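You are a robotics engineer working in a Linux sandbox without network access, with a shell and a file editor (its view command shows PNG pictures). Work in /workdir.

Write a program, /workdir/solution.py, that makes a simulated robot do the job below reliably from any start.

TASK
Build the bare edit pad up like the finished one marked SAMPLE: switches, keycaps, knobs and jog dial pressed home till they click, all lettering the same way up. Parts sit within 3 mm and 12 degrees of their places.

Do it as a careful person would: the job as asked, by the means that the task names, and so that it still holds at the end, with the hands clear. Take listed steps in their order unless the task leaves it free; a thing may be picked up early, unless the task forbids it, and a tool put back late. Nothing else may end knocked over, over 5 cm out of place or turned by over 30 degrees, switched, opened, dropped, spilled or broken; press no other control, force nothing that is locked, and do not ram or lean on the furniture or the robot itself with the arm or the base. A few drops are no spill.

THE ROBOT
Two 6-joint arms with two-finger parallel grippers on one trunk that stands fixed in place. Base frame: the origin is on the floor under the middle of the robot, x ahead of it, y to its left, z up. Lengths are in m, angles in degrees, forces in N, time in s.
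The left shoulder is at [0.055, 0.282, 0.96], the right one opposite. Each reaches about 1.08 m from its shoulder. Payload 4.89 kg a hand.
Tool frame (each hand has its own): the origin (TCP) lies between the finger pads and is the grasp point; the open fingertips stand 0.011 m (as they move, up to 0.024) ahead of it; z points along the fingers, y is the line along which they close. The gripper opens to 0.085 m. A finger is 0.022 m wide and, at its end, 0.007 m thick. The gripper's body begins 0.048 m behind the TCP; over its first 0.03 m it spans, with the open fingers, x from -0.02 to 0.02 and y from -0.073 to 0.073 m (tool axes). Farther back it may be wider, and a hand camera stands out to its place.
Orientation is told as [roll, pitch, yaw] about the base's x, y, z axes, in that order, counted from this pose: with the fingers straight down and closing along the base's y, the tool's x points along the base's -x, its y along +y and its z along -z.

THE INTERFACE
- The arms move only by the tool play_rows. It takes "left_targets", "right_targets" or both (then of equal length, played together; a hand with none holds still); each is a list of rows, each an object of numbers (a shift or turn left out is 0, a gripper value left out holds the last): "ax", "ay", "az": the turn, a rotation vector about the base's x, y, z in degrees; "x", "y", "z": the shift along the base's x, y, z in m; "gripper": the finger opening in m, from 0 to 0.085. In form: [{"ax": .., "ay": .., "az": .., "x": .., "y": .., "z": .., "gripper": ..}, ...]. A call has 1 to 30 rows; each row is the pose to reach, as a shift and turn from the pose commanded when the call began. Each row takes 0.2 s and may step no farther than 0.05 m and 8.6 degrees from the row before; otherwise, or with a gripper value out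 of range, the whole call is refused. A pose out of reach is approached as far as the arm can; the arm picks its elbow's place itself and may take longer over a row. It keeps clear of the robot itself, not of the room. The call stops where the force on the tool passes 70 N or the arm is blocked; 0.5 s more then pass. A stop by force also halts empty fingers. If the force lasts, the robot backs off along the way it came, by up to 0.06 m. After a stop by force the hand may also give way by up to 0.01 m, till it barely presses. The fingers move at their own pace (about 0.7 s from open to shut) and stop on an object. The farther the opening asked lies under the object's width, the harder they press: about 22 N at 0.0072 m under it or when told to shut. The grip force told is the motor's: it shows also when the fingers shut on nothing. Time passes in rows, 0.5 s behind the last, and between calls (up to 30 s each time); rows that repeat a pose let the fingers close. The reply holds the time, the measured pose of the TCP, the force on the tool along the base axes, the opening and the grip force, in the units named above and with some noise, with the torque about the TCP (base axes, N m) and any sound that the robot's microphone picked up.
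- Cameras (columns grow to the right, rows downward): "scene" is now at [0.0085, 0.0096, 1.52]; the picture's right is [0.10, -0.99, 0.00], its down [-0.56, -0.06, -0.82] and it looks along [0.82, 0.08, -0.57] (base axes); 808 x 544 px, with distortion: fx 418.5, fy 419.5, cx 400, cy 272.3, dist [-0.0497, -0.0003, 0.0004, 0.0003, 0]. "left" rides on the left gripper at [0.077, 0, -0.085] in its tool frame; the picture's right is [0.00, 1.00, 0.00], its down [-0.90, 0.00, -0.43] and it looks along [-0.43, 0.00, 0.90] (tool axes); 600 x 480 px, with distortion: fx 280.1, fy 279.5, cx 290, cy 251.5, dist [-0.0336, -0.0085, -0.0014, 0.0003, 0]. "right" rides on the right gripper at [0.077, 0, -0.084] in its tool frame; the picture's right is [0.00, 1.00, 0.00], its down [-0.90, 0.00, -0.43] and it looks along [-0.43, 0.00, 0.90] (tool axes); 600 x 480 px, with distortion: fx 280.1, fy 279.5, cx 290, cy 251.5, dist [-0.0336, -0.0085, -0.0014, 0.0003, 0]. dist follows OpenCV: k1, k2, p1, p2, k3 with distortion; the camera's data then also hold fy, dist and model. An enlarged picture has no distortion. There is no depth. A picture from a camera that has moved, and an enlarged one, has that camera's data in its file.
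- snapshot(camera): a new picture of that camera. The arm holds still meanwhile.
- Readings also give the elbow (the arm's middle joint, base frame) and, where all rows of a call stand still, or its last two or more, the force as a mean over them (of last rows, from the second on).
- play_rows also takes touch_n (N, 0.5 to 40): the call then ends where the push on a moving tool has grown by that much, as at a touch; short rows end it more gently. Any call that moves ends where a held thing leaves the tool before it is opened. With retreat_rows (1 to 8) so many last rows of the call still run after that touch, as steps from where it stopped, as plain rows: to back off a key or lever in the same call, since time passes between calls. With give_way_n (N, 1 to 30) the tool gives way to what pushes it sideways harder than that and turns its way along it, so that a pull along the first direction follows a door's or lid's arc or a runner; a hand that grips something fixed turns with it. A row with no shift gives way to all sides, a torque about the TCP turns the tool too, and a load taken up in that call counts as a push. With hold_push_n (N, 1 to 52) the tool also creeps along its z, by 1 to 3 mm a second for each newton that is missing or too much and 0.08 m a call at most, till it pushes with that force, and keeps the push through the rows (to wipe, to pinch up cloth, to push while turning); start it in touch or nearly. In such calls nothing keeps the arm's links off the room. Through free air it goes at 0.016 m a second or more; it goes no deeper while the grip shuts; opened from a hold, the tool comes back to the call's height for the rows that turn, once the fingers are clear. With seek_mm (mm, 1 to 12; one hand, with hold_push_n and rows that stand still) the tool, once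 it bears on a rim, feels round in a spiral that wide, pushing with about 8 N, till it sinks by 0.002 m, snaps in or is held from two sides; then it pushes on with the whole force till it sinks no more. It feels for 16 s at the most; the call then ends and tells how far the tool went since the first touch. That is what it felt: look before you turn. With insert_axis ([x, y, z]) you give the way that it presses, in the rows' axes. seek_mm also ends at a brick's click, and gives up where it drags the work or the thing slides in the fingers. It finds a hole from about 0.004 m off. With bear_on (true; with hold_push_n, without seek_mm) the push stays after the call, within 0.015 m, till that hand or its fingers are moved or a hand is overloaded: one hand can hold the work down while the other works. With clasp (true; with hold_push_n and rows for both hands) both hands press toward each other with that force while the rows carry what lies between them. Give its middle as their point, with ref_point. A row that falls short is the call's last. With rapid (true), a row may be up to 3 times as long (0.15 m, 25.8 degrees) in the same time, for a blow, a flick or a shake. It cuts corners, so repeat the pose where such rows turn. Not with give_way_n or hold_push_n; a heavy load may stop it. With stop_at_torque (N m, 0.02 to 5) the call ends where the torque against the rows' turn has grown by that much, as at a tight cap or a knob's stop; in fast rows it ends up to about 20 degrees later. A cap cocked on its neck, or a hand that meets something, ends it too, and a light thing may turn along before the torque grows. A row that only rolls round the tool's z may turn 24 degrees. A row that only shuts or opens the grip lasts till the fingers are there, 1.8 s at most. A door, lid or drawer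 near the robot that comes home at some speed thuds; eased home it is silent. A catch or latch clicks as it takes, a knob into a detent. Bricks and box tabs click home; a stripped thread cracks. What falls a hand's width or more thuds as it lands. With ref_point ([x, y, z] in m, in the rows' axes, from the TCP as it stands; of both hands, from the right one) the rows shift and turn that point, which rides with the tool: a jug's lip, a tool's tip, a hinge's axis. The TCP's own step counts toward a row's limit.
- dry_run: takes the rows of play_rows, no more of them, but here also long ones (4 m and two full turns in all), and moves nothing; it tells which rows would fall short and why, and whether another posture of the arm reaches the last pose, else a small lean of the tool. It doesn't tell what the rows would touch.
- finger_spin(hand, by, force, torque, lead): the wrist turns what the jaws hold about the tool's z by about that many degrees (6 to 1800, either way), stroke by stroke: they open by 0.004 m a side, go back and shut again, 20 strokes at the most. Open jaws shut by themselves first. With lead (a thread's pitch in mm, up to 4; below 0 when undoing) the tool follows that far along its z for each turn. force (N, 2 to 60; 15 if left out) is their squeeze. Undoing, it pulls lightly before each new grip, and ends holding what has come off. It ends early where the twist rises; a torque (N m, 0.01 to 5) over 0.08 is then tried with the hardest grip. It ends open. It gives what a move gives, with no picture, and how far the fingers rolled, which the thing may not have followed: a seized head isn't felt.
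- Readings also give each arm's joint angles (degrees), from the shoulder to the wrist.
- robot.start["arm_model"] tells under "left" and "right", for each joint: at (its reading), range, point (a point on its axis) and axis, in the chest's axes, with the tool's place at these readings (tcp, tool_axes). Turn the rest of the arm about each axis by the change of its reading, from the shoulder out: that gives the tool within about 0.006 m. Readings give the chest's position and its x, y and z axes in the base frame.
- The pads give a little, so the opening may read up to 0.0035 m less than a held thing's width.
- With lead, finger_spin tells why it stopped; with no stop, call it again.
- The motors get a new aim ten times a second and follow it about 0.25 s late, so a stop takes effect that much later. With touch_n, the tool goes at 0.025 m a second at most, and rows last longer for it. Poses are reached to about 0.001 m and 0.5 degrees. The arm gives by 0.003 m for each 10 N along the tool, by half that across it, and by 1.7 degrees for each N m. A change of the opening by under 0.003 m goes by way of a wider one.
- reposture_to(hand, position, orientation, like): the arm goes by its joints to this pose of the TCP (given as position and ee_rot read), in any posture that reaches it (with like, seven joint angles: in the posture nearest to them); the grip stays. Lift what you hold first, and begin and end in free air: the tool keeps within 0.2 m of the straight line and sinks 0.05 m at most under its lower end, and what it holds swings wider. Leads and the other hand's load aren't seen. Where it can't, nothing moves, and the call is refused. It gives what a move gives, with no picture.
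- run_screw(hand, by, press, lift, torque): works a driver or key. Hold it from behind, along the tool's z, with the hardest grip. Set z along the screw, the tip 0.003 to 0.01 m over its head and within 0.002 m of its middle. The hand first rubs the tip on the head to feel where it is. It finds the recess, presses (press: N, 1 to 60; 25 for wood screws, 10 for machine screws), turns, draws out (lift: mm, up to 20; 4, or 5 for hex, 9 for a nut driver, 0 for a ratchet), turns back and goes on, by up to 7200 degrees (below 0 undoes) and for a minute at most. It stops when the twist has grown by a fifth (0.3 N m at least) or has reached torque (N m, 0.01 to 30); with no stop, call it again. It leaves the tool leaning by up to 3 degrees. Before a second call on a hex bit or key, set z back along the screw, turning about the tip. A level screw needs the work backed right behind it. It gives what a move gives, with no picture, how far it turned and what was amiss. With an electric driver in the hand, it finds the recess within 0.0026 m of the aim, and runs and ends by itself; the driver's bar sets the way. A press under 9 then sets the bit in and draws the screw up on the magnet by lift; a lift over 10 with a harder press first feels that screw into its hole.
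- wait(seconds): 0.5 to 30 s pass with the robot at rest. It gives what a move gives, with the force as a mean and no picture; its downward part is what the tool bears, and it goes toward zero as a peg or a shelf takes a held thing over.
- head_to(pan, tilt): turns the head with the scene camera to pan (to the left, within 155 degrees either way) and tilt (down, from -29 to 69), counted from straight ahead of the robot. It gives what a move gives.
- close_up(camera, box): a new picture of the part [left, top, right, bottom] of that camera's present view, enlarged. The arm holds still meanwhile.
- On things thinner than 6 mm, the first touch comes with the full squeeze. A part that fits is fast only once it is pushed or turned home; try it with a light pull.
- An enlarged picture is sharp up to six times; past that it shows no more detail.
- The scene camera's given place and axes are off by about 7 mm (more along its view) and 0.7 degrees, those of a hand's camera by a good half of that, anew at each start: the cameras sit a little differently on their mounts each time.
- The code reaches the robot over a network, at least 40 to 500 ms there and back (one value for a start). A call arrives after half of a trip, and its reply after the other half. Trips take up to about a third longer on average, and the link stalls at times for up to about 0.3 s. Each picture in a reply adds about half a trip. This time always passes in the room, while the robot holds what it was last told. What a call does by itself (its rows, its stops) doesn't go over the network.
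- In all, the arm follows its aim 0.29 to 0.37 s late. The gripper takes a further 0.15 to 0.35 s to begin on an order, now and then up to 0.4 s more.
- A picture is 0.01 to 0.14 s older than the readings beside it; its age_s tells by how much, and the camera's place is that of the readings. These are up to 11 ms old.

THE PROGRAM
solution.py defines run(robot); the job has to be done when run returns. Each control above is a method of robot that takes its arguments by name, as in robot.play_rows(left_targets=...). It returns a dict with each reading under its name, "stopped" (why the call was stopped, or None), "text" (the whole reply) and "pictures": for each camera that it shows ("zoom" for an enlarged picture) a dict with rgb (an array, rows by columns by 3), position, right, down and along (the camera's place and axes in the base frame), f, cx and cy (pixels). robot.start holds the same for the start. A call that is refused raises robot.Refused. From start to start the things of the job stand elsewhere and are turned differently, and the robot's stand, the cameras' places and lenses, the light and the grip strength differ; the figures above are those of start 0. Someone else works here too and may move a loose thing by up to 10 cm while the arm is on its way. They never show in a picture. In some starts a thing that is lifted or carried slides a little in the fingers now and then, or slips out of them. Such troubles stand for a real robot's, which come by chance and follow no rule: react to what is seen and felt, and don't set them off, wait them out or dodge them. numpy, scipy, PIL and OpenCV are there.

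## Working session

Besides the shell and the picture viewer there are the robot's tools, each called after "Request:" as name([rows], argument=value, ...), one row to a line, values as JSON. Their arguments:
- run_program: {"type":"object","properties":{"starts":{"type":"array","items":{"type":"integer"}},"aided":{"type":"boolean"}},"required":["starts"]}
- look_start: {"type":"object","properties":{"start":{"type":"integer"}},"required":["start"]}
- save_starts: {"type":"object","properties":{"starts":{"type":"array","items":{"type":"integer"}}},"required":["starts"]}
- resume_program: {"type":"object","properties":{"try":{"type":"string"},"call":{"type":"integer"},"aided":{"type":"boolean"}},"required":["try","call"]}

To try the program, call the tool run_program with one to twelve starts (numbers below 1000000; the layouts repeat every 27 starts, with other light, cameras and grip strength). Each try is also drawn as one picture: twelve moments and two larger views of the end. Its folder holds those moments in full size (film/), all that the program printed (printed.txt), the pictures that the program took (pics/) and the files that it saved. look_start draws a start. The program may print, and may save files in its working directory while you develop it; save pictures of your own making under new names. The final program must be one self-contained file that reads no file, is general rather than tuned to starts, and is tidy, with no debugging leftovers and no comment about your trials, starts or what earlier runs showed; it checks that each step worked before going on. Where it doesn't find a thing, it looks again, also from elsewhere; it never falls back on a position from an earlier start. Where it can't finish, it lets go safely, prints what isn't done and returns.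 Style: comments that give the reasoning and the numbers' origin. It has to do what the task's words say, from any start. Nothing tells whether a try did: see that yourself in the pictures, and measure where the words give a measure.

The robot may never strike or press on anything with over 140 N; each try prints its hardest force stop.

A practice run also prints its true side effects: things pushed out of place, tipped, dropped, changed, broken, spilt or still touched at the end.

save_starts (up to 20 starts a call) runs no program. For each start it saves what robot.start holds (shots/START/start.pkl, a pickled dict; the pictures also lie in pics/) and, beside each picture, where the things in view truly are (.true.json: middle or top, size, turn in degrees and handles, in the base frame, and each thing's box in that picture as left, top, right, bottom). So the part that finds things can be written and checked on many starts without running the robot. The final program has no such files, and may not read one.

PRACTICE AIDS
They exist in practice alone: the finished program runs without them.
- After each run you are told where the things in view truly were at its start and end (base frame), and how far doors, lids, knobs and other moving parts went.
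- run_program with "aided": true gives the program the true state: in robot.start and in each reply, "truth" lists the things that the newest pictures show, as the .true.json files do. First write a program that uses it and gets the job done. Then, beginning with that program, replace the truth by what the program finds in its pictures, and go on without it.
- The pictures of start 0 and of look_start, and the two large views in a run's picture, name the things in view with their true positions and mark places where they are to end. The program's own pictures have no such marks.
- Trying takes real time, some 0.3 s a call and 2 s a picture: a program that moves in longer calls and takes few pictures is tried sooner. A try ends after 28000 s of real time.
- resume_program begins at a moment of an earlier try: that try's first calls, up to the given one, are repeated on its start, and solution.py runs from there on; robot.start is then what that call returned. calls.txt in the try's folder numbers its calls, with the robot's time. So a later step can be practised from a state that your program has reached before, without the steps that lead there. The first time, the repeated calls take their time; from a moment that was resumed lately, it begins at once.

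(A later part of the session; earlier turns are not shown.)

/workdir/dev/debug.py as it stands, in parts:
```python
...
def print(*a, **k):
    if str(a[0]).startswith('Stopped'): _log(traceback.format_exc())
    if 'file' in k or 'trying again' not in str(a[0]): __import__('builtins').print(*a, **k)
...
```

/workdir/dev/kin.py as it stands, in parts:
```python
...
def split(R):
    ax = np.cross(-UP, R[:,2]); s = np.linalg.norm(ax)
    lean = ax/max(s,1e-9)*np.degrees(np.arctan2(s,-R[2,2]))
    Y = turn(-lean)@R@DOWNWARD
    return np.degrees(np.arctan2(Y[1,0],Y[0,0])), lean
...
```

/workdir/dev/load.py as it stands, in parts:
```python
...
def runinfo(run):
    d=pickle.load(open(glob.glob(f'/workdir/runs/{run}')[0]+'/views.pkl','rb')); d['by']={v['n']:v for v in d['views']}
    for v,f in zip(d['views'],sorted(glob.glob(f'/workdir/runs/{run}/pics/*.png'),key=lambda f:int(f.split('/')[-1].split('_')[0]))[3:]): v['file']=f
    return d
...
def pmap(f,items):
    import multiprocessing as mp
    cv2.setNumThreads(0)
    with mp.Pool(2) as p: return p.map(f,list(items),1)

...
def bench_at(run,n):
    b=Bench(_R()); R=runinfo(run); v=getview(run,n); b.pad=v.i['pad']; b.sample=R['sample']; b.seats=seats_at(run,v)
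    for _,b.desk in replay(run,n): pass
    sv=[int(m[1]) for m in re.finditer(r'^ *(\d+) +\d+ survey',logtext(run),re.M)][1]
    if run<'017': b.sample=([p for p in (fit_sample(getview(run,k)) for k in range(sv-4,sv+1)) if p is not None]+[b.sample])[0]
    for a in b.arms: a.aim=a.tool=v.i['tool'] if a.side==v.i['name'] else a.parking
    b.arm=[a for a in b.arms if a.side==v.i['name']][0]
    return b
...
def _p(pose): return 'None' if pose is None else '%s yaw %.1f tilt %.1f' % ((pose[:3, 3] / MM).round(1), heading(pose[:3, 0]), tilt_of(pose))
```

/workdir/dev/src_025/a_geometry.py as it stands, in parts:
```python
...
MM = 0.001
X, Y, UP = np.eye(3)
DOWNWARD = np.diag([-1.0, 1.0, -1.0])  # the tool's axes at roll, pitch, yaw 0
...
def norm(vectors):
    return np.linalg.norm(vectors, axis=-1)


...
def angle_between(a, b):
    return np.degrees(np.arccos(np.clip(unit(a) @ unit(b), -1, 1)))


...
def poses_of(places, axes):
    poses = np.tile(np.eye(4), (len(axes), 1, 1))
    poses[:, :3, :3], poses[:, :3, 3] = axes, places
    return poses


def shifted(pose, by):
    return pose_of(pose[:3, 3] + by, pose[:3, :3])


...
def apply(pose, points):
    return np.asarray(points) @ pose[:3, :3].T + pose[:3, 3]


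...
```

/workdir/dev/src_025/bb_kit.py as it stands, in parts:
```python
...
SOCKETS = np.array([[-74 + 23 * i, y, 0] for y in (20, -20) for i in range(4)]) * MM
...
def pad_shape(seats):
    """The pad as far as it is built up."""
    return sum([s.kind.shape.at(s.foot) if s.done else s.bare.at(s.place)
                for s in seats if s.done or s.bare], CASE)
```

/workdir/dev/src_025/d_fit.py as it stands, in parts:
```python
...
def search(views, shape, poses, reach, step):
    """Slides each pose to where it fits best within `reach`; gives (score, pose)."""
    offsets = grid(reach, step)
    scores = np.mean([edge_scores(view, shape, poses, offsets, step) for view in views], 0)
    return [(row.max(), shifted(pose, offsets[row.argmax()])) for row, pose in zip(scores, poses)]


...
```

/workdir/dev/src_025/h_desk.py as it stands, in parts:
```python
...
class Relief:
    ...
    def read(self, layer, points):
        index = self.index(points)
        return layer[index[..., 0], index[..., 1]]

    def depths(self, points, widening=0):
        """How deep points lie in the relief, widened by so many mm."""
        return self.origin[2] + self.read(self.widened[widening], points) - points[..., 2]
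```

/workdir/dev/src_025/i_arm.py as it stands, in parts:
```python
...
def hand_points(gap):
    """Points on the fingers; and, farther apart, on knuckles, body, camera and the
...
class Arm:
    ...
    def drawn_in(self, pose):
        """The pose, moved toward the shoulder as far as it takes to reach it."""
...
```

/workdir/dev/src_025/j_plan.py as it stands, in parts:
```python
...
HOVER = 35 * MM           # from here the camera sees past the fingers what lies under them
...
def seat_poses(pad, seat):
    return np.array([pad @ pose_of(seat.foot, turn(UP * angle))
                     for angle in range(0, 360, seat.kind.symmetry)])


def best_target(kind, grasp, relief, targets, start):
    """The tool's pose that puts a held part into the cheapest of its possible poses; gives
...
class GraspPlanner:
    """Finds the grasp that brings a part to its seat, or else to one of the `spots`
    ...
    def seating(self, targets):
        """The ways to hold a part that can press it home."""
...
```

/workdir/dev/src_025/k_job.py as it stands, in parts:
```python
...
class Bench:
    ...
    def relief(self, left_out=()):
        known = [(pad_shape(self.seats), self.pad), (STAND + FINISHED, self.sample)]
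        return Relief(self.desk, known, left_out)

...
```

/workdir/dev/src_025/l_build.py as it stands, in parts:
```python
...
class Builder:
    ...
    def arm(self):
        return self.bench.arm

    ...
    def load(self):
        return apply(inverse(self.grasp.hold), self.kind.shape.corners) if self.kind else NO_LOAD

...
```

View /workdir/pics/a.png

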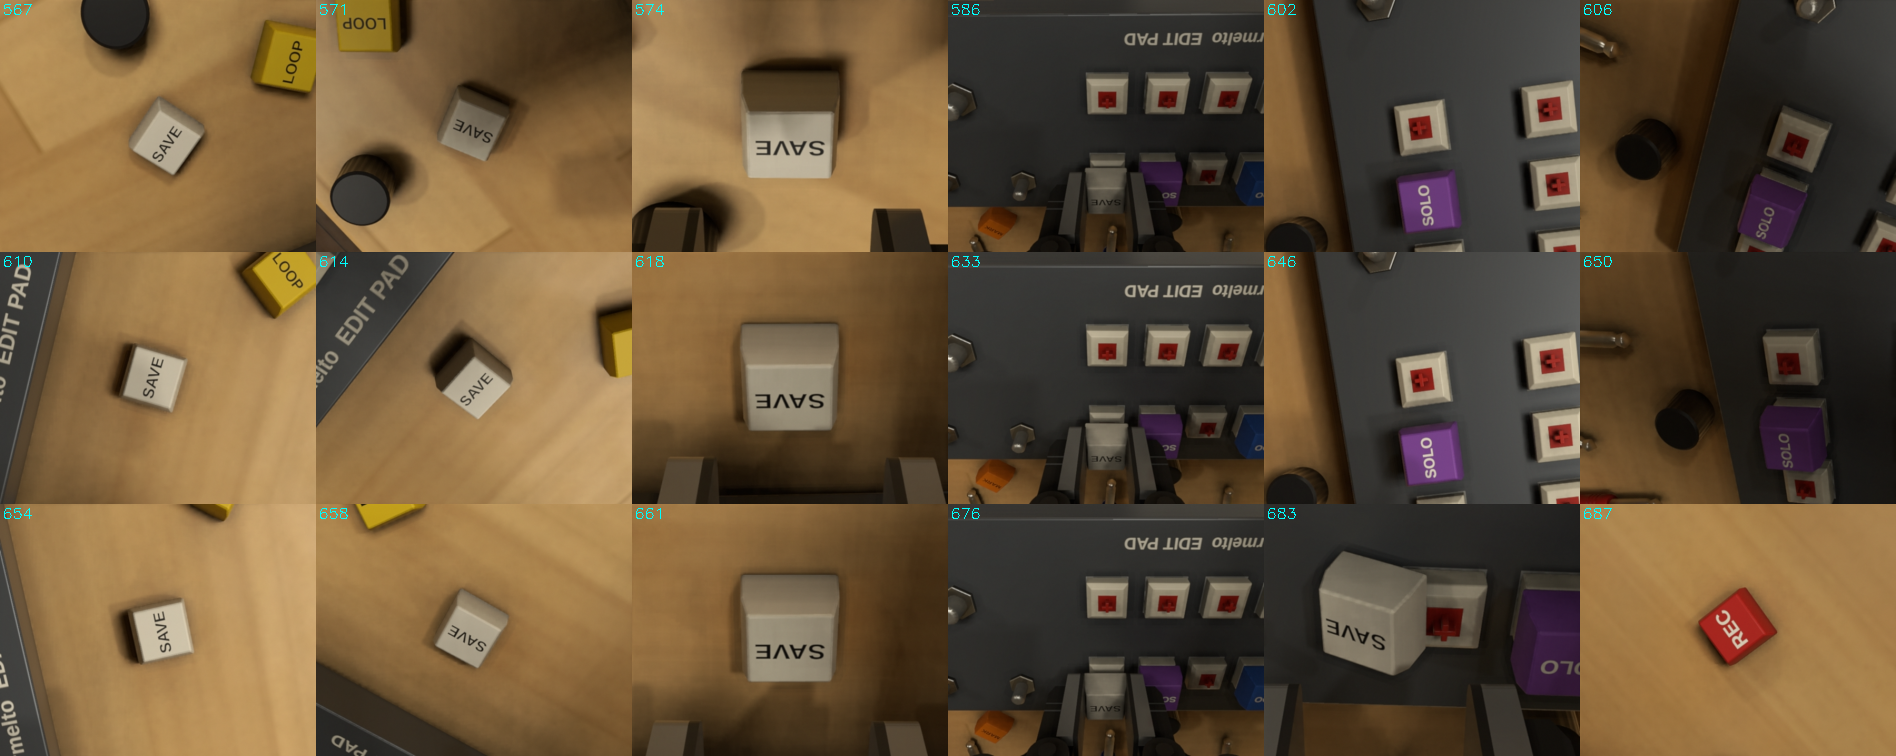

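```bash
cd /workdir && cat dev/load.py && for f in runs/0{15,16,17,18,19,20,21,22,23,24}*/log.txt; do python - "$f" <<'EOF'
import sys,re
f=sys.argv[1]; out=[]
for l in open(f):
    m=re.search(r'^\s*(\d+)\s+(\d+)\s+pad \d+ True \S+ moved \[([^\]]*)\] (\S+)',l)
    if m:
        v=[float(x) for x in m[3].split()]
        if abs(v[0])+abs(v[1])>10: out.append((m[2],v[:2],m[4]))
if out: print(f.split('/')[1],out[:4])
EOF
done; ls -d runs/0{15,16,17,18,19,20,21,22,23,24}* | wc -l
```

```text
import glob,pickle,time,sys,os
for _f in sorted(glob.glob('/workdir/src/*.py')): exec(compile(open(_f).read(),_f,'exec'))
np.set_printoptions(suppress=True,precision=2,linewidth=200,legacy='1.25')
def draw(v,shape,pose,k=1.0,crop=None):
    im=cv2.resize(v.rgb,None,fx=k,fy=k,interpolation=cv2.INTER_CUBIC)
    if pose is not None:
        for u in edge_pixels(v,shape,pose)[1]: cv2.circle(im,tuple(((u+.5)*k-.5).round().clip(-9999,9999).astype(int)),1,(0,255,0),-1)
    if crop: im=cv2.getRectSubPix(im,crop,tuple(map(float,(v.project(apply(pose,shape.middle))*k).round())))
    return im
def sheet(ims,cols,name='a'):
    h=max(i.shape[0] for i in ims); w=max(i.shape[1] for i in ims); W=np.zeros((h*-(-len(ims)//cols),w*cols,3),np.uint8)
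    for k,i in enumerate(ims): W[k//cols*h:k//cols*h+i.shape[0],k%cols*w:k%cols*w+i.shape[1]]=i
    cv2.imwrite(f'/workdir/pics/{name}.png',W[...,::-1])
def old_views(f):
    CAL=pickle.load(open('dev/cal.pkl','rb')); L=pickle.load(open(f,'rb')); pad=CAL[f,'pad']@pose_of(-X*.5*MM); V={}
    for side,tag in (('scene','sz'),('left','wide'),('right','wide')):
        vs=[View(l['pic'],CAL.get((f,side),np.eye(4))) for l in L if l['tag']==tag and l['side']==side]
        if side=='scene':
            p=find_sockets(vs[1])[0]; a=apply(p,SOCKETS.mean(0))-vs[1].eye; b=apply(pad,SOCKETS.mean(0))-vs[1].eye
            for v in vs: v.pose[:3,:3]=turn(np.degrees(np.cross(unit(a),unit(b))))@v.pose[:3,:3]
        else:
            for v in vs: v.unhidden[295:,:200]=0; v.unhidden[295:,385:]=0; v.unhidden[430:]=0
        w=wood_shade(vs[side=='scene'],pad)
        for v in vs: v.wood=w
        V[side]=vs
    return V,pad,L
import re,functools
@functools.lru_cache(None)
def runinfo(run):
    d=pickle.load(open(glob.glob(f'/workdir/runs/{run}')[0]+'/views.pkl','rb')); d['by']={v['n']:v for v in d['views']}
    for v,f in zip(d['views'],sorted(glob.glob(f'/workdir/runs/{run}/pics/*.png'),key=lambda f:int(f.split('/')[-1].split('_')[0]))[3:]): v['file']=f
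    return d
def getview(run,n):
    i=runinfo(run)['by'][n]; f=i['file']; P=i['pose']
    pic=dict(rgb=cv2.imread(f)[...,::-1],position=P[:3,3],right=P[:3,0],down=P[:3,1],along=P[:3,2],f=i['focal'][0],fy=i['focal'][1],cx=i['centre'][0],cy=i['centre'][1],dist=i['dist'])
    v=View(pic,np.eye(4),i['wood'],[] if i['tool'] is None else [apply(i['tool'],c) for c in hand_screens(i['gap'])]); v.i=i; v.n=n; return v
def kind_of(run,name):
    return {'switch':SWITCH,'knob':KNOB,'jog dial':DIAL}.get(name) or keycap(name.split()[0],dict(runinfo(run)['letters'])[name])
def cases(pattern):
    for f in sorted(glob.glob(f'/workdir/runs/{pattern}/log.txt')):
        run=f.split('/')[-2]
        for m in re.finditer(r'locate (.*?) \[(\d+), (\d+)\] ([-\d.]+) \[(.*?)\]',open(f).read()):
            yield run,m[1],(int(m[2]),int(m[3])),float(m[4]),np.array(m[5].split(),float)*MM
def crop(v,p,w=.045,size=200,label=''):
    k=size/(w*v.scale_at(p)); u=v.project(p)
    im=cv2.warpAffine(v.rgb,np.array([[k,0,size/2-k*u[0]],[0,k,size/2-k*u[1]]]),(size,size),flags=cv2.INTER_AREA)
    cv2.putText(im,label,(2,12),0,.42,(0,255,255),1,cv2.LINE_AA); return im
def seats_at(run,v):
    seats=seats_for([kind_of(run,k) for k,_ in runinfo(run)['letters']])
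    for s,d in zip(seats,v.i['done']): s.done=d
    return seats
def logtext(run): return open(glob.glob(f'/workdir/runs/{run}/log.txt')[0]).read()
def places(pattern):
    for f in sorted(glob.glob(f'/workdir/runs/{pattern}/log.txt')):
        run=f.split('/')[-2]
        for m in re.finditer(r'PLACE (.*?) \[(\d+), (\d+)\] \[(.*?)\]',open(f).read()):
            yield run,m[1],(int(m[2]),int(m[3])),np.array(m[4].split(),float)*MM
def all_kinds(run): return [SWITCH]+[kind_of(run,k) for k,_ in runinfo(run)['letters']]+[KNOB,DIAL]
def pmap(f,items):
    import multiprocessing as mp
    cv2.setNumThreads(0)
    with mp.Pool(2) as p: return p.map(f,list(items),1)

def replay(run,upto):
    """desk map as it was after call `upto`"""
    R=runinfo(run); L=logtext(run); sv=[int(m[1]) for m in re.finditer(r'^ *(\d+) +\d+ survey',L,re.M) if int(m[1])<=upto][-1]
    desk=Desk(R['by'][sv]['pad'],R['sample'])
    for n in range(sv-3,sv+1): desk.add(getview(run,n),R['by'][n]['pad'])
    desk.find_edge(); yield sv,desk
    for i in R['views']:
        if sv<i['n']<=upto and i['name']!='scene' and np.any(i['dist']):
            v=getview(run,i['n'])
            if i['kind']: v.hide(apply(i['tool']@inverse(i['hold']),kind_of(run,i['kind']).shape.corners))
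            desk.add(v,i['pad']); yield i['n'],desk
def deskpic(desk,label='',k=2):
    im=cv2.applyColorMap(np.uint8(np.sqrt(desk.limits/.15)*255),cv2.COLORMAP_TURBO)[::-1,::-1,::-1].copy(); im[(desk.inland<0)[::-1,::-1]]//=2
    im=cv2.resize(im,None,fx=k,fy=k,interpolation=cv2.INTER_NEAREST); cv2.putText(im,label,(2,14),0,.5,(255,255,255),1); return im
class _R:
    start=pickle.load(open('/workdir/shots/0/start.pkl','rb'))
def bench_at(run,n):
    b=Bench(_R()); R=runinfo(run); v=getview(run,n); b.pad=v.i['pad']; b.sample=R['sample']; b.seats=seats_at(run,v)
    for _,b.desk in replay(run,n): pass
    sv=[int(m[1]) for m in re.finditer(r'^ *(\d+) +\d+ survey',logtext(run),re.M)][1]
    if run<'017': b.sample=([p for p in (fit_sample(getview(run,k)) for k in range(sv-4,sv+1)) if p is not None]+[b.sample])[0]
    for a in b.arms: a.aim=a.tool=v.i['tool'] if a.side==v.i['name'] else a.parking
    b.arm=[a for a in b.arms if a.side==v.i['name']][0]
    return b
def found_at(run,n,b):
    m=re.search(r'id (.*?) \[(\d+), %d\] \[(.*?)\]'%n,logtext(run)); k=[s.kind for s in b.seats if s.kind.name==m[1]][0]
    return k,b.recognise([getview(run,int(m[2])),getview(run,n)],k,np.array(m[3].split(),float)*MM)[1]
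def reliefpic(rel,at,tool=None,gap=0,half=100,k=2,label=''):
    im=cv2.applyColorMap(np.uint8(np.sqrt(rel.heights.clip(0,.15)/.15)*255),cv2.COLORMAP_TURBO)[...,::-1]; c=rel.index(at)
    im=np.pad(im,((half,half),(half,half),(0,0)))[c[0]:c[0]+2*half,c[1]:c[1]+2*half]; im=cv2.resize(im,None,fx=k,fy=k,interpolation=cv2.INTER_NEAREST)
    if tool is not None:
        for pts,w in zip(hand_points(gap),(0,10)):
            p=apply(tool,pts)
            for q,d in zip((rel.index(p)-c+half)*k,rel.depths(p,w)): cv2.circle(im,(int(q[1]),int(q[0])),1+(w>0),(255,0,255) if d>0 else (255,255,255),-1)
    im=im[::-1,::-1].copy(); cv2.putText(im,label,(2,14),0,.5,(255,255,255),1); return im
def _p(pose): return 'None' if pose is None else '%s yaw %.1f tilt %.1f' % ((pose[:3, 3] / MM).round(1), heading(pose[:3, 0]), tilt_of(pose))
020_start17 [('111', [1.9, 30.4], '0.16')]
020_start18 [('1951', [45.5, 57.5], '2.80'), ('2015', [-44.8, -58.2], '-2.79')]
023_start136 [('104', [12.2, -27.2], '0.60')]
024_start26 [('134', [-20.0, 22.6], '-0.25')]
68Traceback (most recent call last):
  File "<stdin>", line 3, in <module>
FileNotFoundError: [Errno 2] No such file or directory: 'runs/017*/log.txt'
Traceback (most recent call last):
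  File "<stdin>", line 3, in <module>
FileNotFoundError: [Errno 2] No such file or directory: 'runs/021*/log.txt'
```

```bash
cd /workdir && cat src/h_desk.py; cat dev/mock.py | head -80
```

```text
# ----------------------------------------------------------------------------
# The map of the desk
# ----------------------------------------------------------------------------

def top_of(shape, pose, cells, number=0):
    """How far one of a shape's bodies reaches over each point; 0 where it isn't over it."""
    planes = shape.planes[number]
    normals = planes[:, :3] @ pose[:3, :3].T
    outside = (cells - pose[:3, 3]) @ normals.T + planes[:, 3]
    rate = normals[:, 2] + 1e-9
    meets = -outside / rate
    top = meets[..., rate > 0].min(-1)
    return top.clip(0) * (top > meets[..., rate < 0].max(-1))


class Desk:
    """For each cell of the desk round the pad, the colours lately seen there and a
    limit to how high anything there can stand. The cameras give no depth, but a ray
    that ends on bare desk has passed through free air."""
    CELL = 3 * MM
    # The heights that are told apart; finely near the desk, where the fingers work.
    LEVELS = np.array([0, 4, 8, 12, 17, 23, 30, 40, 52, 66, 82, 100, 125, 150]) * MM
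    PART_MIDDLE = 8 * MM  # about half the height of any part

    def __init__(self, pad, sample):
        self.sample_corners = apply(sample, (STAND + FINISHED).corners)
        # To either side, the map goes as far as the hands can reach on the desk.
        xs, ys = np.arange(-0.3, 0.3, self.CELL), np.arange(-0.63, 0.63, self.CELL)
        self.cells = lattice(pad[0, 3] + xs, pad[1, 3] + ys, [0]).reshape(len(xs), len(ys), 3)
        self.set_height(pad)
        self.limits = np.full(self.cells.shape[:2], self.LEVELS[-1], np.float32)
        self.inland = np.zeros_like(self.limits)  # the distance behind the desk's front edge
        self.looks = np.zeros_like(self.limits)
        self.layers = {colour: np.zeros_like(self.limits) for colour in COLOURS}

    def set_height(self, pad):
        self.height = self.cells[..., 2] = pad[2, 3] - PAD_HEIGHT

    def add(self, view, pad):
        self.note_newcomers(view)
        self.note_free_air(view)
        self.note_colours(view, pad)

    def note_newcomers(self, view):
        """What covers the desk where nothing known is in the line of sight has been moved
        or dropped there. It is taken to be as high as the pad, till free air shows."""
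        covered = cv2.fillConvexPoly(view.covered_desk(), view.outline(self.sample_corners), 0)
        new = view.sample(covered, self.cells) > 0.99
        for level in self.LEVELS[1:]:
            way = (view.eye - self.cells) * level / (view.eye[2] - self.height)
            index = np.float32((self.cells + way - self.cells[0, 0]) / self.CELL)
            new &= cv2.remap(self.limits, index[..., 1], index[..., 0], cv2.INTER_NEAREST) < level
        new = ndimage.binary_dilation(ndimage.binary_erosion(new), iterations=3)
        self.limits[new] = self.limits[new].clip(PAD_HEIGHT)

    def note_free_air(self, view):
        bare = cv2.erode(view.bare_desk, np.ones((2, 2)))
        for level in self.LEVELS[:-1]:
            open_cells = np.nonzero(self.limits > level)
            pixels = view.project(self.cells[open_cells] + UP * (level + 2 * MM))
            free = ndimage.map_coordinates(bare, pixels.T[::-1], order=1) > 0.99
            self.limits[tuple(index[free] for index in open_cells)] = level

    def note_colours(self, view, pad):
        ground = top_of(CASE, pad, self.cells)[..., None]
        pixels = np.float32(view.project(self.cells + UP * (ground + self.PART_MIDDLE)))
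        seen = cv2.remap(view.unhidden, pixels, None, cv2.INTER_NEAREST)
        self.looks += seen
        weight = seen / self.looks.clip(1, 2.5)  # so that two or three pictures outweigh the past
        for colour, layer in self.layers.items():
            mask = cv2.blur(view.masks[colour], (3, 3))
            layer += weight * (cv2.remap(mask, pixels, None, cv2.INTER_LINEAR) - layer)

    def find_edge(self):
        """The front of the largest stretch of bare desk. From the head the desk's
        front face looks like some 27 mm more of its top."""
        labels, _ = ndimage.label(ndimage.binary_opening(self.limits == 0, iterations=2))
        bare = np.uint8(labels == np.bincount(labels[labels > 0], minlength=1).argmax())
        cv2.fillConvexPoly(bare, cv2.convexHull(cv2.findNonZero(bare)), 1)
        middle = np.concatenate(np.array_split(np.flatnonzero(bare.any(0)), 5)[1:-1])
        edge = np.polyfit(middle, bare.argmax(0)[middle], 1)
        rows, columns = np.indices(bare.shape)
        self.inland = (rows + 1 - np.polyval(edge, columns)) * self.CELL - 27 * MM

    def likely_places(self, kind, pad):
        """(score, place) of the patches that have the part's colours and size; a
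        patch with bare desk round it counts for more."""
        radius = kind.width / 2 / self.CELL
        taken = (self.limits > 0) & (self.inland > -15 * MM)
        scores = likeness(lambda colour: self.layers[colour] * taken, kind, self.CELL)
        crowded = ramp(ring_mean(self.limits > 5 * MM, radius + 4, radius + 7), 0, 0.4)
        scores *= np.where(top_of(CASE, pad, self.cells) > 0, 0.6, 1 - 0.6 * crowded)
        peaks = (scores == ndimage.maximum_filter(scores, int(2 * radius) | 1)) & (scores > 0.08)
        return list(zip(scores[peaks], self.cells[peaks] + UP * self.PART_MIDDLE))

    def free_spots(self, kind, near):
        """Level poses, turned every way, on bare desk with room for a part and the fingers."""
        bare = (self.limits == 0) & (self.inland > 20 * MM)
        room = ndimage.distance_transform_edt(bare) * self.CELL
        places = self.cells[::8, ::8][room[::8, ::8] > kind.width / 2 + 20 * MM]
        return np.array([pose_of(place, turn(UP * yaw)) for yaw in range(0, 360, 30)
                         for place in places[np.argsort(norm(places - near))[:80]]])


class Relief:
    """The desk's limits on a finer grid, with bodies of known shape in their true
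    form. `known` and `left_out` are lists of (shape, pose)."""
    FINER = 3
    CELL = Desk.CELL / FINER

    def __init__(self, desk, known, left_out=()):
        self.desk = desk
        self.origin = desk.cells[0, 0] - (X + Y) * self.CELL * (self.FINER // 2)
        self.heights = np.kron(desk.limits * (desk.inland >= 0),
                               np.ones((self.FINER, self.FINER), np.float32))
        # The limits are loose round a body, where no camera sees its foot.
        for shape, pose in (*known, *left_out):
            outline = cv2.convexHull(self.index(apply(pose, shape.corners))[:, ::-1].copy())
            cv2.fillConvexPoly(self.heights, outline, 0)
            cv2.polylines(self.heights, [outline], True, 0, round(12 * MM / self.CELL))
        for shape, pose in known:
            for number, hull in enumerate(shape.hulls):
                corners = self.index(apply(pose, hull))
                window = tuple(map(slice, corners.min(0), corners.max(0) + 1))
                rows, columns = np.mgrid[window] * self.CELL
                cells = self.origin + rows[..., None] * X + columns[..., None] * Y
                self.heights[window] = self.heights[window].clip(top_of(shape, pose, cells, number))
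        self.widened = {by: cv2.dilate(self.heights, np.ones((2 * by + 1, 2 * by + 1)))
                        for by in (0, 2, 10)}

    @cached_property
    def unknown(self):
        """Stretches of 25 mm or more over which no free air has been seen, with a rim of
        10 mm. Things there may be of any height."""
        unknown = np.uint8(self.heights == np.float32(Desk.LEVELS[-1]))
        return cv2.dilate(cv2.erode(unknown, np.ones((25, 25))), np.ones((45, 45))) > 0

    def index(self, points):
        index = np.rint((points - self.origin)[..., :2] / self.CELL).astype(np.int32)
        return index.clip(0, np.int32(self.heights.shape) - 1)

    def inland(self, point):
        return self.desk.inland[tuple(self.index(point) // self.FINER)]

    def read(self, layer, points):
        index = self.index(points)
        return layer[index[..., 0], index[..., 1]]

    def depths(self, points, widening=0):
        """How deep points lie in the relief, widened by so many mm."""
        return self.origin[2] + self.read(self.widened[widening], points) - points[..., 2]


"""Kinematic stand-in for the robot, to catch logic errors offline."""
import sys,os,pickle,json,glob,time
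os.chdir('/workdir'); exec(compile(open('solution.py').read(),'solution.py','exec'))
RGB=dict(red=(175,25,22),orange=(215,100,18),yellow=(190,145,20),green=(50,115,50),blue=(45,80,140),purple=(110,55,125),white=(215,190,160),black=(28,26,25),grey=(125,115,105),pad=(72,72,72),wood=(178,132,78),tray=(85,52,35))
def faces_of(h):
    H=ConvexHull(h); out=[]
    for e in np.unique(H.equations.round(5),axis=0):
        p=h[abs(h@e[:3]+e[3])<2e-5]; c=p.mean(0); a=unit(p[0]-c); b=np.cross(e[:3],a)
        out.append((e[:3],p[np.argsort(np.arctan2((p-c)@b,(p-c)@a))]))
    return out
class Thing:
    def __init__(s,name,shape,cols,pose,kind=None,word=None):
        s.name,s.shape,s.pose,s.kind,s.word=name,shape,pose,kind,word; s.bodies=[(faces_of(h),RGB[c],h.mean(0)) for h,c in zip(shape.hulls,cols)]; s.on=None; s.cols=cols
CAPS=list(zip('blue orange purple white red green black yellow'.split(),'UNDO MARK SOLO SAVE REC PLAY STOP LOOP'.split()))
def part(i,pose):
    if i<8: return Thing('switch',SWITCH.shape,['black','white','red'],pose,SWITCH)
    if i<16: k=keycap(CAPS[i-8][0]); return Thing(k.name,k.shape,[CAPS[i-8][0]],pose,k,CAPS[i-8][1])
    return Thing('knob',KNOB.shape,['black'],pose,KNOB) if i<18 else Thing('dial',DIAL.shape,['grey'],pose,DIAL)
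SEATS=seats_for([keycap(c) for c,_ in CAPS])
class Mock:
    class Refused(Exception): pass
    def __init__(s,seed,trouble):
        s.rng=r=np.random.default_rng(seed); s.trouble=trouble; st=pickle.load(open('shots/0/start.pkl','rb')); s.start=st; s.clock=0
        s.tool={k:pose_of(st[k+'_position'],DOWNWARD) for k in('left','right')}; s.gap=dict(left=.085,right=.085); s.held={}
        s.lens={k:View(st['pictures'][k]) for k in('left','right','scene')}; s.mount={k:inverse(s.tool[k])@s.lens[k].given for k in s.tool}
        s.err={k:pose_of(r.normal(0,.003,3),turn(r.normal(0,.3,3))) for k in s.lens}; s.headpose=s.lens['scene'].given
        P=np.array([r.uniform(.795,.895),r.uniform(0,.2),.78]); s.edge=P[0]-.16
        s.pad=Thing('pad',BARE,['pad']+['grey']*6,pose_of(P+UP*PAD_HEIGHT,turn(UP*(-90 if seed%5 else r.uniform(-180,180)))))
        S=pose_of(P+[r.uniform(-.04,.07),r.uniform(-.29,-.225),.069],turn(UP*(-90+r.uniform(-8,8)))@turn(X*62))
        box=lambda c,hx,hy,h,at:Thing(c,body('grey',[(hy,0),(hy,h)],longer=hx-hy),[c],pose_of(P+at))
        s.things=[s.pad,Thing('sample',CASE,['pad'],S),box('tray',36,75,12,[-.05,.2,0]),box('yellow',40,60,35,[.21,.2,0]),box('pad',90,75,50,[.25,.38,0]),box('black',90,90,60,[.08,-.58,0])]
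        fixed=list(s.things); s.things+=[part(i,S@pose_of(x.foot)) for i,x in enumerate(SEATS)]; s.parts=[]
        for i in range(19):
            t=part(i,np.eye(4))
            while True:
                p=P+[r.uniform(-.14,.12),r.uniform(-.44,.05) if 8<=i<16 else r.uniform(-.1,.42),0]
                if all(norm(p-o.pose[:3,3])>.016+(t.kind.width+o.kind.width)/2 for o in s.parts) and not (p[1]<P[1]-.1 and p[0]>S[0,3]-.06) and not any((top_of(o.shape,o.pose,p+grid(.02+t.kind.width/2,.005))>0).any() for o in fixed): break
            t.pose=shifted(t.shape.resting(turn(UP*r.uniform(0,360))@turn(Y*(r.choice(t.kind.tipped) if r.random()<trouble else 0))),p); s.parts.append(t)
        s.things+=s.parts; s.kin={k:Arm(s,k) for k in s.tool}
    def reply(s,stopped=None,text='',**k):
        d=dict(stopped=stopped,text=text,clock=s.clock,**k)
        for a in s.tool: d.update({a+'_position':s.tool[a][:3,3].copy(),a+'_ee_rot':Rotation.from_matrix(s.tool[a][:3,:3]@DOWNWARD).as_euler('xyz',degrees=True),a+'_finger_gap':s.gap[a],a+'_force':[0,0,0]})
        return d
    def wait(s,seconds): s.clock+=seconds; return s.reply()
    def head_to(s,pan,tilt): s.headpose=pose_of([.0085,.0096,1.52],turn(UP*pan)@turn(Y*tilt)@np.array([[0,0,1],[-1,0,0],[0,-1,0.]])); return s.reply()
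    def snapshot(s,camera): return dict(stopped=None,text='',pictures={camera:s.render(camera,[0,0,*s.lens[camera].size])})
    def close_up(s,camera,box): return dict(stopped=None,text='',pictures=dict(zoom=s.render(camera,box)))
    def render(s,cam,box):
        L=s.lens[cam]; k=L.size[0]/(box[2]-box[0]); G=s.headpose if cam=='scene' else s.tool[cam]@s.mount[cam]
        im=np.full(L.rgb.shape,25,np.uint8); pic=dict(rgb=im[:8,:8],position=G[:3,3],right=G[:3,0],down=G[:3,1],along=G[:3,2],f=L.focal[0]*k,cx=(L.centre[0]-box[0])*k,cy=(L.centre[1]-box[1])*k)
        v=View(pic,s.err[cam]); im=cv2.resize(im,None,fx=3,fy=3)
        def poly(p,c):
            if ((p-v.eye)@v.pose[:3,2]).min()>.01: cv2.fillConvexPoly(im,((v.project(p)*3+1)*16).round().astype(np.int32),tuple(map(float,c)),cv2.LINE_8,4)
        sq=np.array([[-1,-1,0],[1,-1,0],[1,1,0],[-1,1,0.]])
        for c in lattice(s.edge+.05+np.arange(6)*.1,np.arange(-8,10)*.1,[.78]): poly(c+sq*.0502,RGB['wood'])
        for t in sorted(s.things,key=lambda t:(t.kind is not None,t.word is not None and (t.on is not None or t not in s.parts),-norm(apply(t.pose,t.shape.middle)-v.eye))):
            e=apply(inverse(t.pose),v.eye); order=range(len(t.bodies))
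            for j in order if e[2]>.005 else order[::-1]:
                for n,p in t.bodies[j][0]:
                    if n@(e-p[0])>0: poly(apply(t.pose,p),np.array(t.bodies[j][1])*(.75+.28*(t.pose[:3,:3]@n)@[-.3,.3,.9]))
                if t.name=='switch' and j==1 and e[2]>.0116: poly(apply(t.pose,sq*.0035+UP*.0116),RGB['red'])
                if t.name=='pad' and j==0:
                    for c in SOCKETS: poly(apply(t.pose,c+sq*.0082),(170,160,150)); poly(apply(t.pose,c+sq*.0075),(12,12,12))
            if t.word and e[2]>.012 and (t.pose[:3,3]-v.eye)@v.pose[:3,2]>.03:
                w=cv2.getTextSize(t.word,0,2,6)[0][0]; T=np.zeros((56,w),np.uint8); cv2.putText(T,t.word,(0,49),0,2,255,7)
                H=cv2.getPerspectiveTransform(np.float32([[0,56],[w,56],[w,0],[0,0]]),np.float32(v.project(apply(t.pose,sq*[.006,.0021,0]+UP*.0113))*3+1))
                im[cv2.warpPerspective(T,H,im.shape[1::-1],flags=cv2.INTER_NEAREST)>127]=(30,30,30) if t.cols[0] in('orange','yellow','white') else RGB['white']
        im=cv2.GaussianBlur(cv2.resize(im,tuple(L.size),interpolation=cv2.INTER_AREA),(0,0),.8)
        pic['rgb']=np.uint8((im+s.rng.normal(0,1.5,im.shape)).clip(0,255)); return pic
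    def land(s,t,tilt=None):
        R=t.pose[:3,:3]; now=tilt_of(t.pose); tilt=min((0,*t.kind.tipped),key=lambda a:abs(a-now)) if tilt is None else tilt
        ax=unit(np.cross(UP,R[:,2])) if 3<now<177 else R[:,1]; c=apply(t.pose,t.shape.middle); c[2]=.78
        R=turn(ax*tilt)@turn(-unit(np.cross(UP,R[:,2]))*now)@R
        t.pose=shifted(t.shape.resting(R),c+UP*max(top_of(o.shape,o.pose,c) for o in s.things[:3:2]))
    def play_rows(s,left_targets=None,right_targets=None,**kw):
        a='left' if left_targets else 'right'; rows=left_targets or right_targets; T0=s.tool[a]; text=''; assert len(rows)<=30; s.clock+=.7
        if len(rows)>8 and s.rng.random()<s.trouble/3:
            t=s.pad if s.rng.random()<.3 else s.rng.choice(s.parts)
            if t.on is None and a not in s.held:
                t.pose=shifted(spun(t.pose,s.rng.uniform(-15,15)),s.rng.uniform(-.025,.025,3)*[1,1,0]); _log('MOCK moved',t.name)
```

```bash
cd /workdir && export OMP_NUM_THREADS=1 && ls runs | grep -E "022|023" | tr '\n' ' ' && grep -h "END pad" runs/02[23]*/log.txt | cut -c1-70 && cat > dev/treach.py <<'EOF'
exec(open('/workdir/dev/load.py').read())
run='022_start122'
R=runinfo(run); n=[v['n'] for v in R['views'] if v['name']=='left' and v['done'] and sum(v['done'])>=8][0]
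b=bench_at(run,n); pad0=b.pad.copy(); print(_p(pad0))
for dy in (-.05,0):
  for dx in (0,.015,.025,.033,.045,.06):
    b.pad=shifted(pad0,[dx,dy,0]); out=[]
    for i,s in enumerate(b.seats): s.done=i<8
    for s in b.seats[8:12]+b.seats[16:]:
        P=GraspPlanner(b.arms,b.relief([(pad_shape(b.seats),pad0)]),s.kind,[],[])
        o=sorted(P.seating(seat_poses(b.pad,s)),key=lambda g:g.cost)
        if o:
            g=o[0]; t=seat_poses(b.pad,s)[0]@g.hold
            out.append('%s %4.1f %s lean %2.0f %s'%(s.kind.name[:3],g.cost,g.arm.side[0],angle_between(g.hold[:3,2],-UP),'row' if abs(t[1,1])>.7 else '   '))
        else: out.append('none')
        s.done=True
    print(dx,dy,' | '.join(out))
EOF
python dev/treach.py
```

```text
022_start121 022_start122 022_start123 022_start124 022_start125 022_start126 022_start127 022_start128 022_start129 022_start130 022_start131 022_start132 023_start133 023_start134 023_start135 023_start136 023_start137 023_start138 023_start139 023_start140 023_start141 023_start142 023_start143 023_start144  885  1252 END pad [844.4  49.8 804.9] yaw -89.9 tilt 0.0 real 1403 cp
 898  1200 END pad [894.5  99.9 803.9] yaw -90.1 tilt 0.0 real 1364 cp
 880  1491 END pad [894.9  99.3 804.1] yaw -90.1 tilt 0.0 real 1581 cp
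 888  1397 END pad [844.5 188.8 804.1] yaw -89.5 tilt 0.0 real 1467 cp
 817  1252 END pad [794.3 149.8 804.2] yaw -90.0 tilt 0.0 real 1343 cp
 989  1314 END pad [843.3  50.  804. ] yaw -89.5 tilt 0.0 real 1435 cp
 890  1394 END pad [860.6  -0.3 804.2] yaw 55.8 tilt 0.0 real 1542 cpu
 801  1174 END pad [793.7  99.8 804.4] yaw -89.8 tilt 0.0 real 1271 cp
 922  1178 END pad [793.7  50.1 804.7] yaw -89.7 tilt 0.0 real 1367 cp
 837  1247 END pad [844.  149.3 803.6] yaw -90.1 tilt 0.0 real 1353 cp
 878  1412 END pad [894.5 100.  804. ] yaw -90.8 tilt 0.0 real 1492 cp
 862  1463 END pad [844.   49.9 804.7] yaw -89.8 tilt 0.0 real 1487 cp
 877  1304 END pad [813.1  95.4 803.9] yaw -177.2 tilt 0.0 real 1203 c
 877  1142 END pad [894.  100.3 804.4] yaw -90.4 tilt 0.0 real 1107 cp
 709   940 END pad [794.3 150.2 804.1] yaw -90.2 tilt 0.0 real 913 cpu
1272  1846 END pad [809.5  71.4 804.2] yaw -88.5 tilt 0.0 real 1803 cp
 787  1114 END pad [793.7  -0.1 804.4] yaw -89.8 tilt 0.0 real 1075 cp
 862  1165 END pad [894.  199.5 804. ] yaw -89.6 tilt 0.0 real 1078 cp
 890  1219 END pad [844.8  49.8 804.4] yaw -89.6 tilt 0.0 real 1149 cp
 849  1092 END pad [842.7  97.6 804.1] yaw -88.9 tilt 0.0 real 1104 cp
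 804  1285 END pad [793.9  99.5 804.3] yaw -90.3 tilt 0.0 real 1191 cp
 757  1169 END pad [844.   99.5 804.2] yaw -90.0 tilt 0.0 real 1045 cp
 801  1341 END pad [844.1 149.6 804. ] yaw -90.7 tilt 0.0 real 1235 cp
 856  1088 END pad [794.   50.3 804.6] yaw -90.3 tilt 0.0 real 1057 cp
[894.9  99.5 803.9] yaw -90.2 tilt 0.0
0 -0.05 blu  1.0 l lean  3 row | ora  5.4 l lean  9     | pur  7.6 l lean 12     | whi 11.1 l lean 18     | kno  1.0 l lean 15     | kno  1.8 l lean 18     | jog  0.3 r lean  6    
0.015 -0.05 blu  3.2 l lean  6 row | ora 11.2 l lean 18     | pur 12.5 l lean  9 row | whi 14.1 l lean  9 row | kno  1.5 l lean 18     | kno  2.6 l lean 21     | jog  0.6 l lean 12    
0.025 -0.05 blu  3.6 l lean  6 row | ora 12.6 l lean  9 row | pur 14.2 l lean 12 row | whi 14.6 l lean 12 row | kno  1.9 l lean 18     | kno  3.0 l lean 24     | jog  0.7 l lean 12    
0.033 -0.05 blu  5.4 l lean  9 row | ora 14.1 l lean 12 row | pur 14.5 l lean 12 row | whi 16.1 l lean 15 row | kno  2.1 l lean 21     | kno  4.0 l lean 27     | jog  1.0 l lean 15    
0.045 -0.05 blu  7.3 l lean 12 row | ora 14.7 l lean 12 row | pur 16.2 l lean 15 row | whi 17.2 l lean 18 row | kno  2.7 l lean 24     | kno  5.3 l lean 30     | jog  1.3 l lean 15    
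0.06 -0.05 blu  9.3 l lean 15 row | ora 16.8 l lean 15 row | pur 17.5 l lean 18 row | whi 18.7 l lean 21 row | kno  3.4 l lean 24     | kno  6.7 l lean 36     | jog  1.8 l lean 18    
0 0 blu  0.2 l lean  0     | ora  0.5 l lean  0     | pur  1.3 l lean  3     | whi  3.6 l lean  6     | kno  0.6 l lean 12     | kno  1.0 l lean 15     | jog  0.1 l lean  3    
0.015 0 blu  0.9 l lean  3 row | ora  4.8 l lean  6     | pur  7.6 l lean 12     | whi 11.0 l lean  6 row | kno  0.9 l lean 12     | kno  1.5 l lean 18     | jog  0.2 l lean  6    
0.025 0 blu  1.4 l lean  3 row | ora  9.5 l lean 15     | pur 11.5 l lean  6 row | whi 12.3 l lean  9 row | kno  1.1 l lean 15     | kno  1.9 l lean 18     | jog  0.4 l lean  9    
0.033 0 blu  3.2 l lean  6 row | ora 11.6 l lean  6 row | pur 12.4 l lean  9 row | whi 12.7 l lean  9 row | kno  1.4 l lean 18     | kno  2.2 l lean 21     | jog  0.5 l lean  9    
0.045 0 blu  5.2 l lean  9 row | ora 12.7 l lean  9 row | pur 14.2 l lean 12 row | whi 14.6 l lean 12 row | kno  1.8 l lean 18     | kno  2.7 l lean 21     | jog  0.7 l lean 12    
0.06 0 blu  7.3 l lean 12 row | ora 14.6 l lean 12 row | pur 16.0 l lean 15 row | whi 16.4 l lean 15 row | kno  2.4 l lean 21     | kno  3.5 l lean 24     | jog  1.0 l lean 15    
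```

```bash
cd /workdir && export OMP_NUM_THREADS=1 && cat > dev/treach2.py <<'EOF'
exec(open('/workdir/dev/load.py').read())
def one(run):
    R=runinfo(run); n=[v['n'] for v in R['views'] if v['name']!='scene' and v['done'] and sum(v['done'])>=1][0]
    b=bench_at(run,n); out=[]
    for s in b.seats: s.done=False
    for s in b.seats:
        rel=b.relief(); P=GraspPlanner(b.arms,rel,s.kind,[],[]); T=seat_poses(b.pad,s)
        o=sorted(P.seating(T),key=lambda g:g.cost); g=o[0]
        c,t=best_target(s.kind,g,rel,T,g.arm.aim)
        out.append((g.cost,rel.depths(apply(t,hand_points(s.kind.width)[0])).max()/MM)); s.done=True
    ps=poses_of(apply(b.pad,SOCKETS)+UP*(HOVER+.035),[DOWNWARD]*8)
    w=max(min(norm((a.drawn_in(p)-p)[:3,3]) for a in b.arms) for p in ps)
    out=np.array(out)
    return '%s %s sw %.1f cap %.1f round %.1f depth %.1f way %.0f'%(run,_p(b.pad)[:34],out[:8,0].max(),out[8:16,0].max(),out[16:,0].max(),out[:,1].max(),w/MM)
print('\n'.join(pmap(one,sorted(r.split('/')[-1] for r in glob.glob('runs/02[23]_*')))))
EOF
time python dev/treach2.py
```

```text
022_start121 [844.7  50.  804.9] yaw -90.2 tilt sw 0.0 cap 0.0 round 0.2 depth -1.5 way 0
022_start122 [894.7  99.8 803.9] yaw -90.2 tilt sw 3.3 cap 3.6 round 1.0 depth -1.5 way 10
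022_start123 [894.7  99.9 804.1] yaw -90.2 tilt sw 3.3 cap 3.6 round 1.0 depth -1.5 way 10
022_start124 [845.7 188.9 804.1] yaw -89.9 tilt sw 0.0 cap 0.0 round 0.0 depth -1.5 way 0
022_start125 [794.7 150.3 804.2] yaw -90.0 tilt sw 0.3 cap 0.0 round 0.0 depth -1.5 way 0
022_start126 [845.1  49.7 804. ] yaw -90.1 tilt sw 0.0 cap 0.0 round 0.2 depth -1.5 way 0
022_start127 [862.2  -0.4 804.2] yaw 55.2 tilt  sw 0.9 cap 1.2 round 0.5 depth -1.5 way 10
022_start128 [795.4  99.9 804.4] yaw -90.0 tilt sw 0.0 cap 0.0 round 1.1 depth -1.5 way 0
022_start129 [795.1  50.1 804.7] yaw -89.9 tilt sw 0.0 cap 0.0 round 0.0 depth -1.5 way 0
022_start130 [844.2 149.7 803.6] yaw -90.3 tilt sw 0.0 cap 0.0 round 0.0 depth -1.5 way 0
022_start131 [894.2  99.8 804. ] yaw -90.7 tilt sw 3.3 cap 3.6 round 1.0 depth -1.5 way 10
022_start132 [844.8  50.  804.7] yaw -90.2 tilt sw 0.0 cap 0.0 round 0.6 depth -1.5 way 0
023_start133 [814.1  94.6 803.9] yaw -177.0 til sw 0.3 cap 0.5 round 0.0 depth -1.5 way 0
023_start134 [894.6 100.2 804.4] yaw -90.5 tilt sw 3.3 cap 3.6 round 1.0 depth -1.5 way 10
023_start135 [794.4 150.2 804.1] yaw -90.3 tilt sw 0.0 cap 0.0 round 0.0 depth -1.5 way 0
023_start136 [808.   72.9 804.2] yaw -89.6 tilt sw 0.0 cap 0.0 round 0.0 depth -1.5 way 0
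023_start137 [794.7  -0.  804.4] yaw -90.1 tilt sw 0.0 cap 0.0 round 0.0 depth -1.5 way 0
023_start138 [895.  199.8 804. ] yaw -90.0 tilt sw 0.0 cap 0.0 round 0.2 depth -1.5 way 0
023_start139 [845.9  50.4 804.4] yaw -89.4 tilt sw 0.0 cap 0.1 round 0.5 depth -1.5 way 0
023_start140 [845.5  99.7 804.1] yaw -89.9 tilt sw 0.0 cap 0.0 round 0.2 depth -1.5 way 0
023_start141 [794.4 100.  804.3] yaw -90.4 tilt sw 0.0 cap 0.0 round 0.0 depth -1.5 way 0
023_start142 [844.7 100.1 804.2] yaw -90.3 tilt sw 0.0 cap 0.0 round 0.2 depth -1.5 way 0
023_start143 [843.9 149.5 804. ] yaw -90.9 tilt sw 0.0 cap 0.0 round 0.6 depth -1.5 way 0
023_start144 [794.2  50.1 804.6] yaw -90.5 tilt sw 0.0 cap 0.0 round 0.0 depth -1.5 way 0
real	0m53.470s
user	1m40.769s
sys	0m3.733s
```

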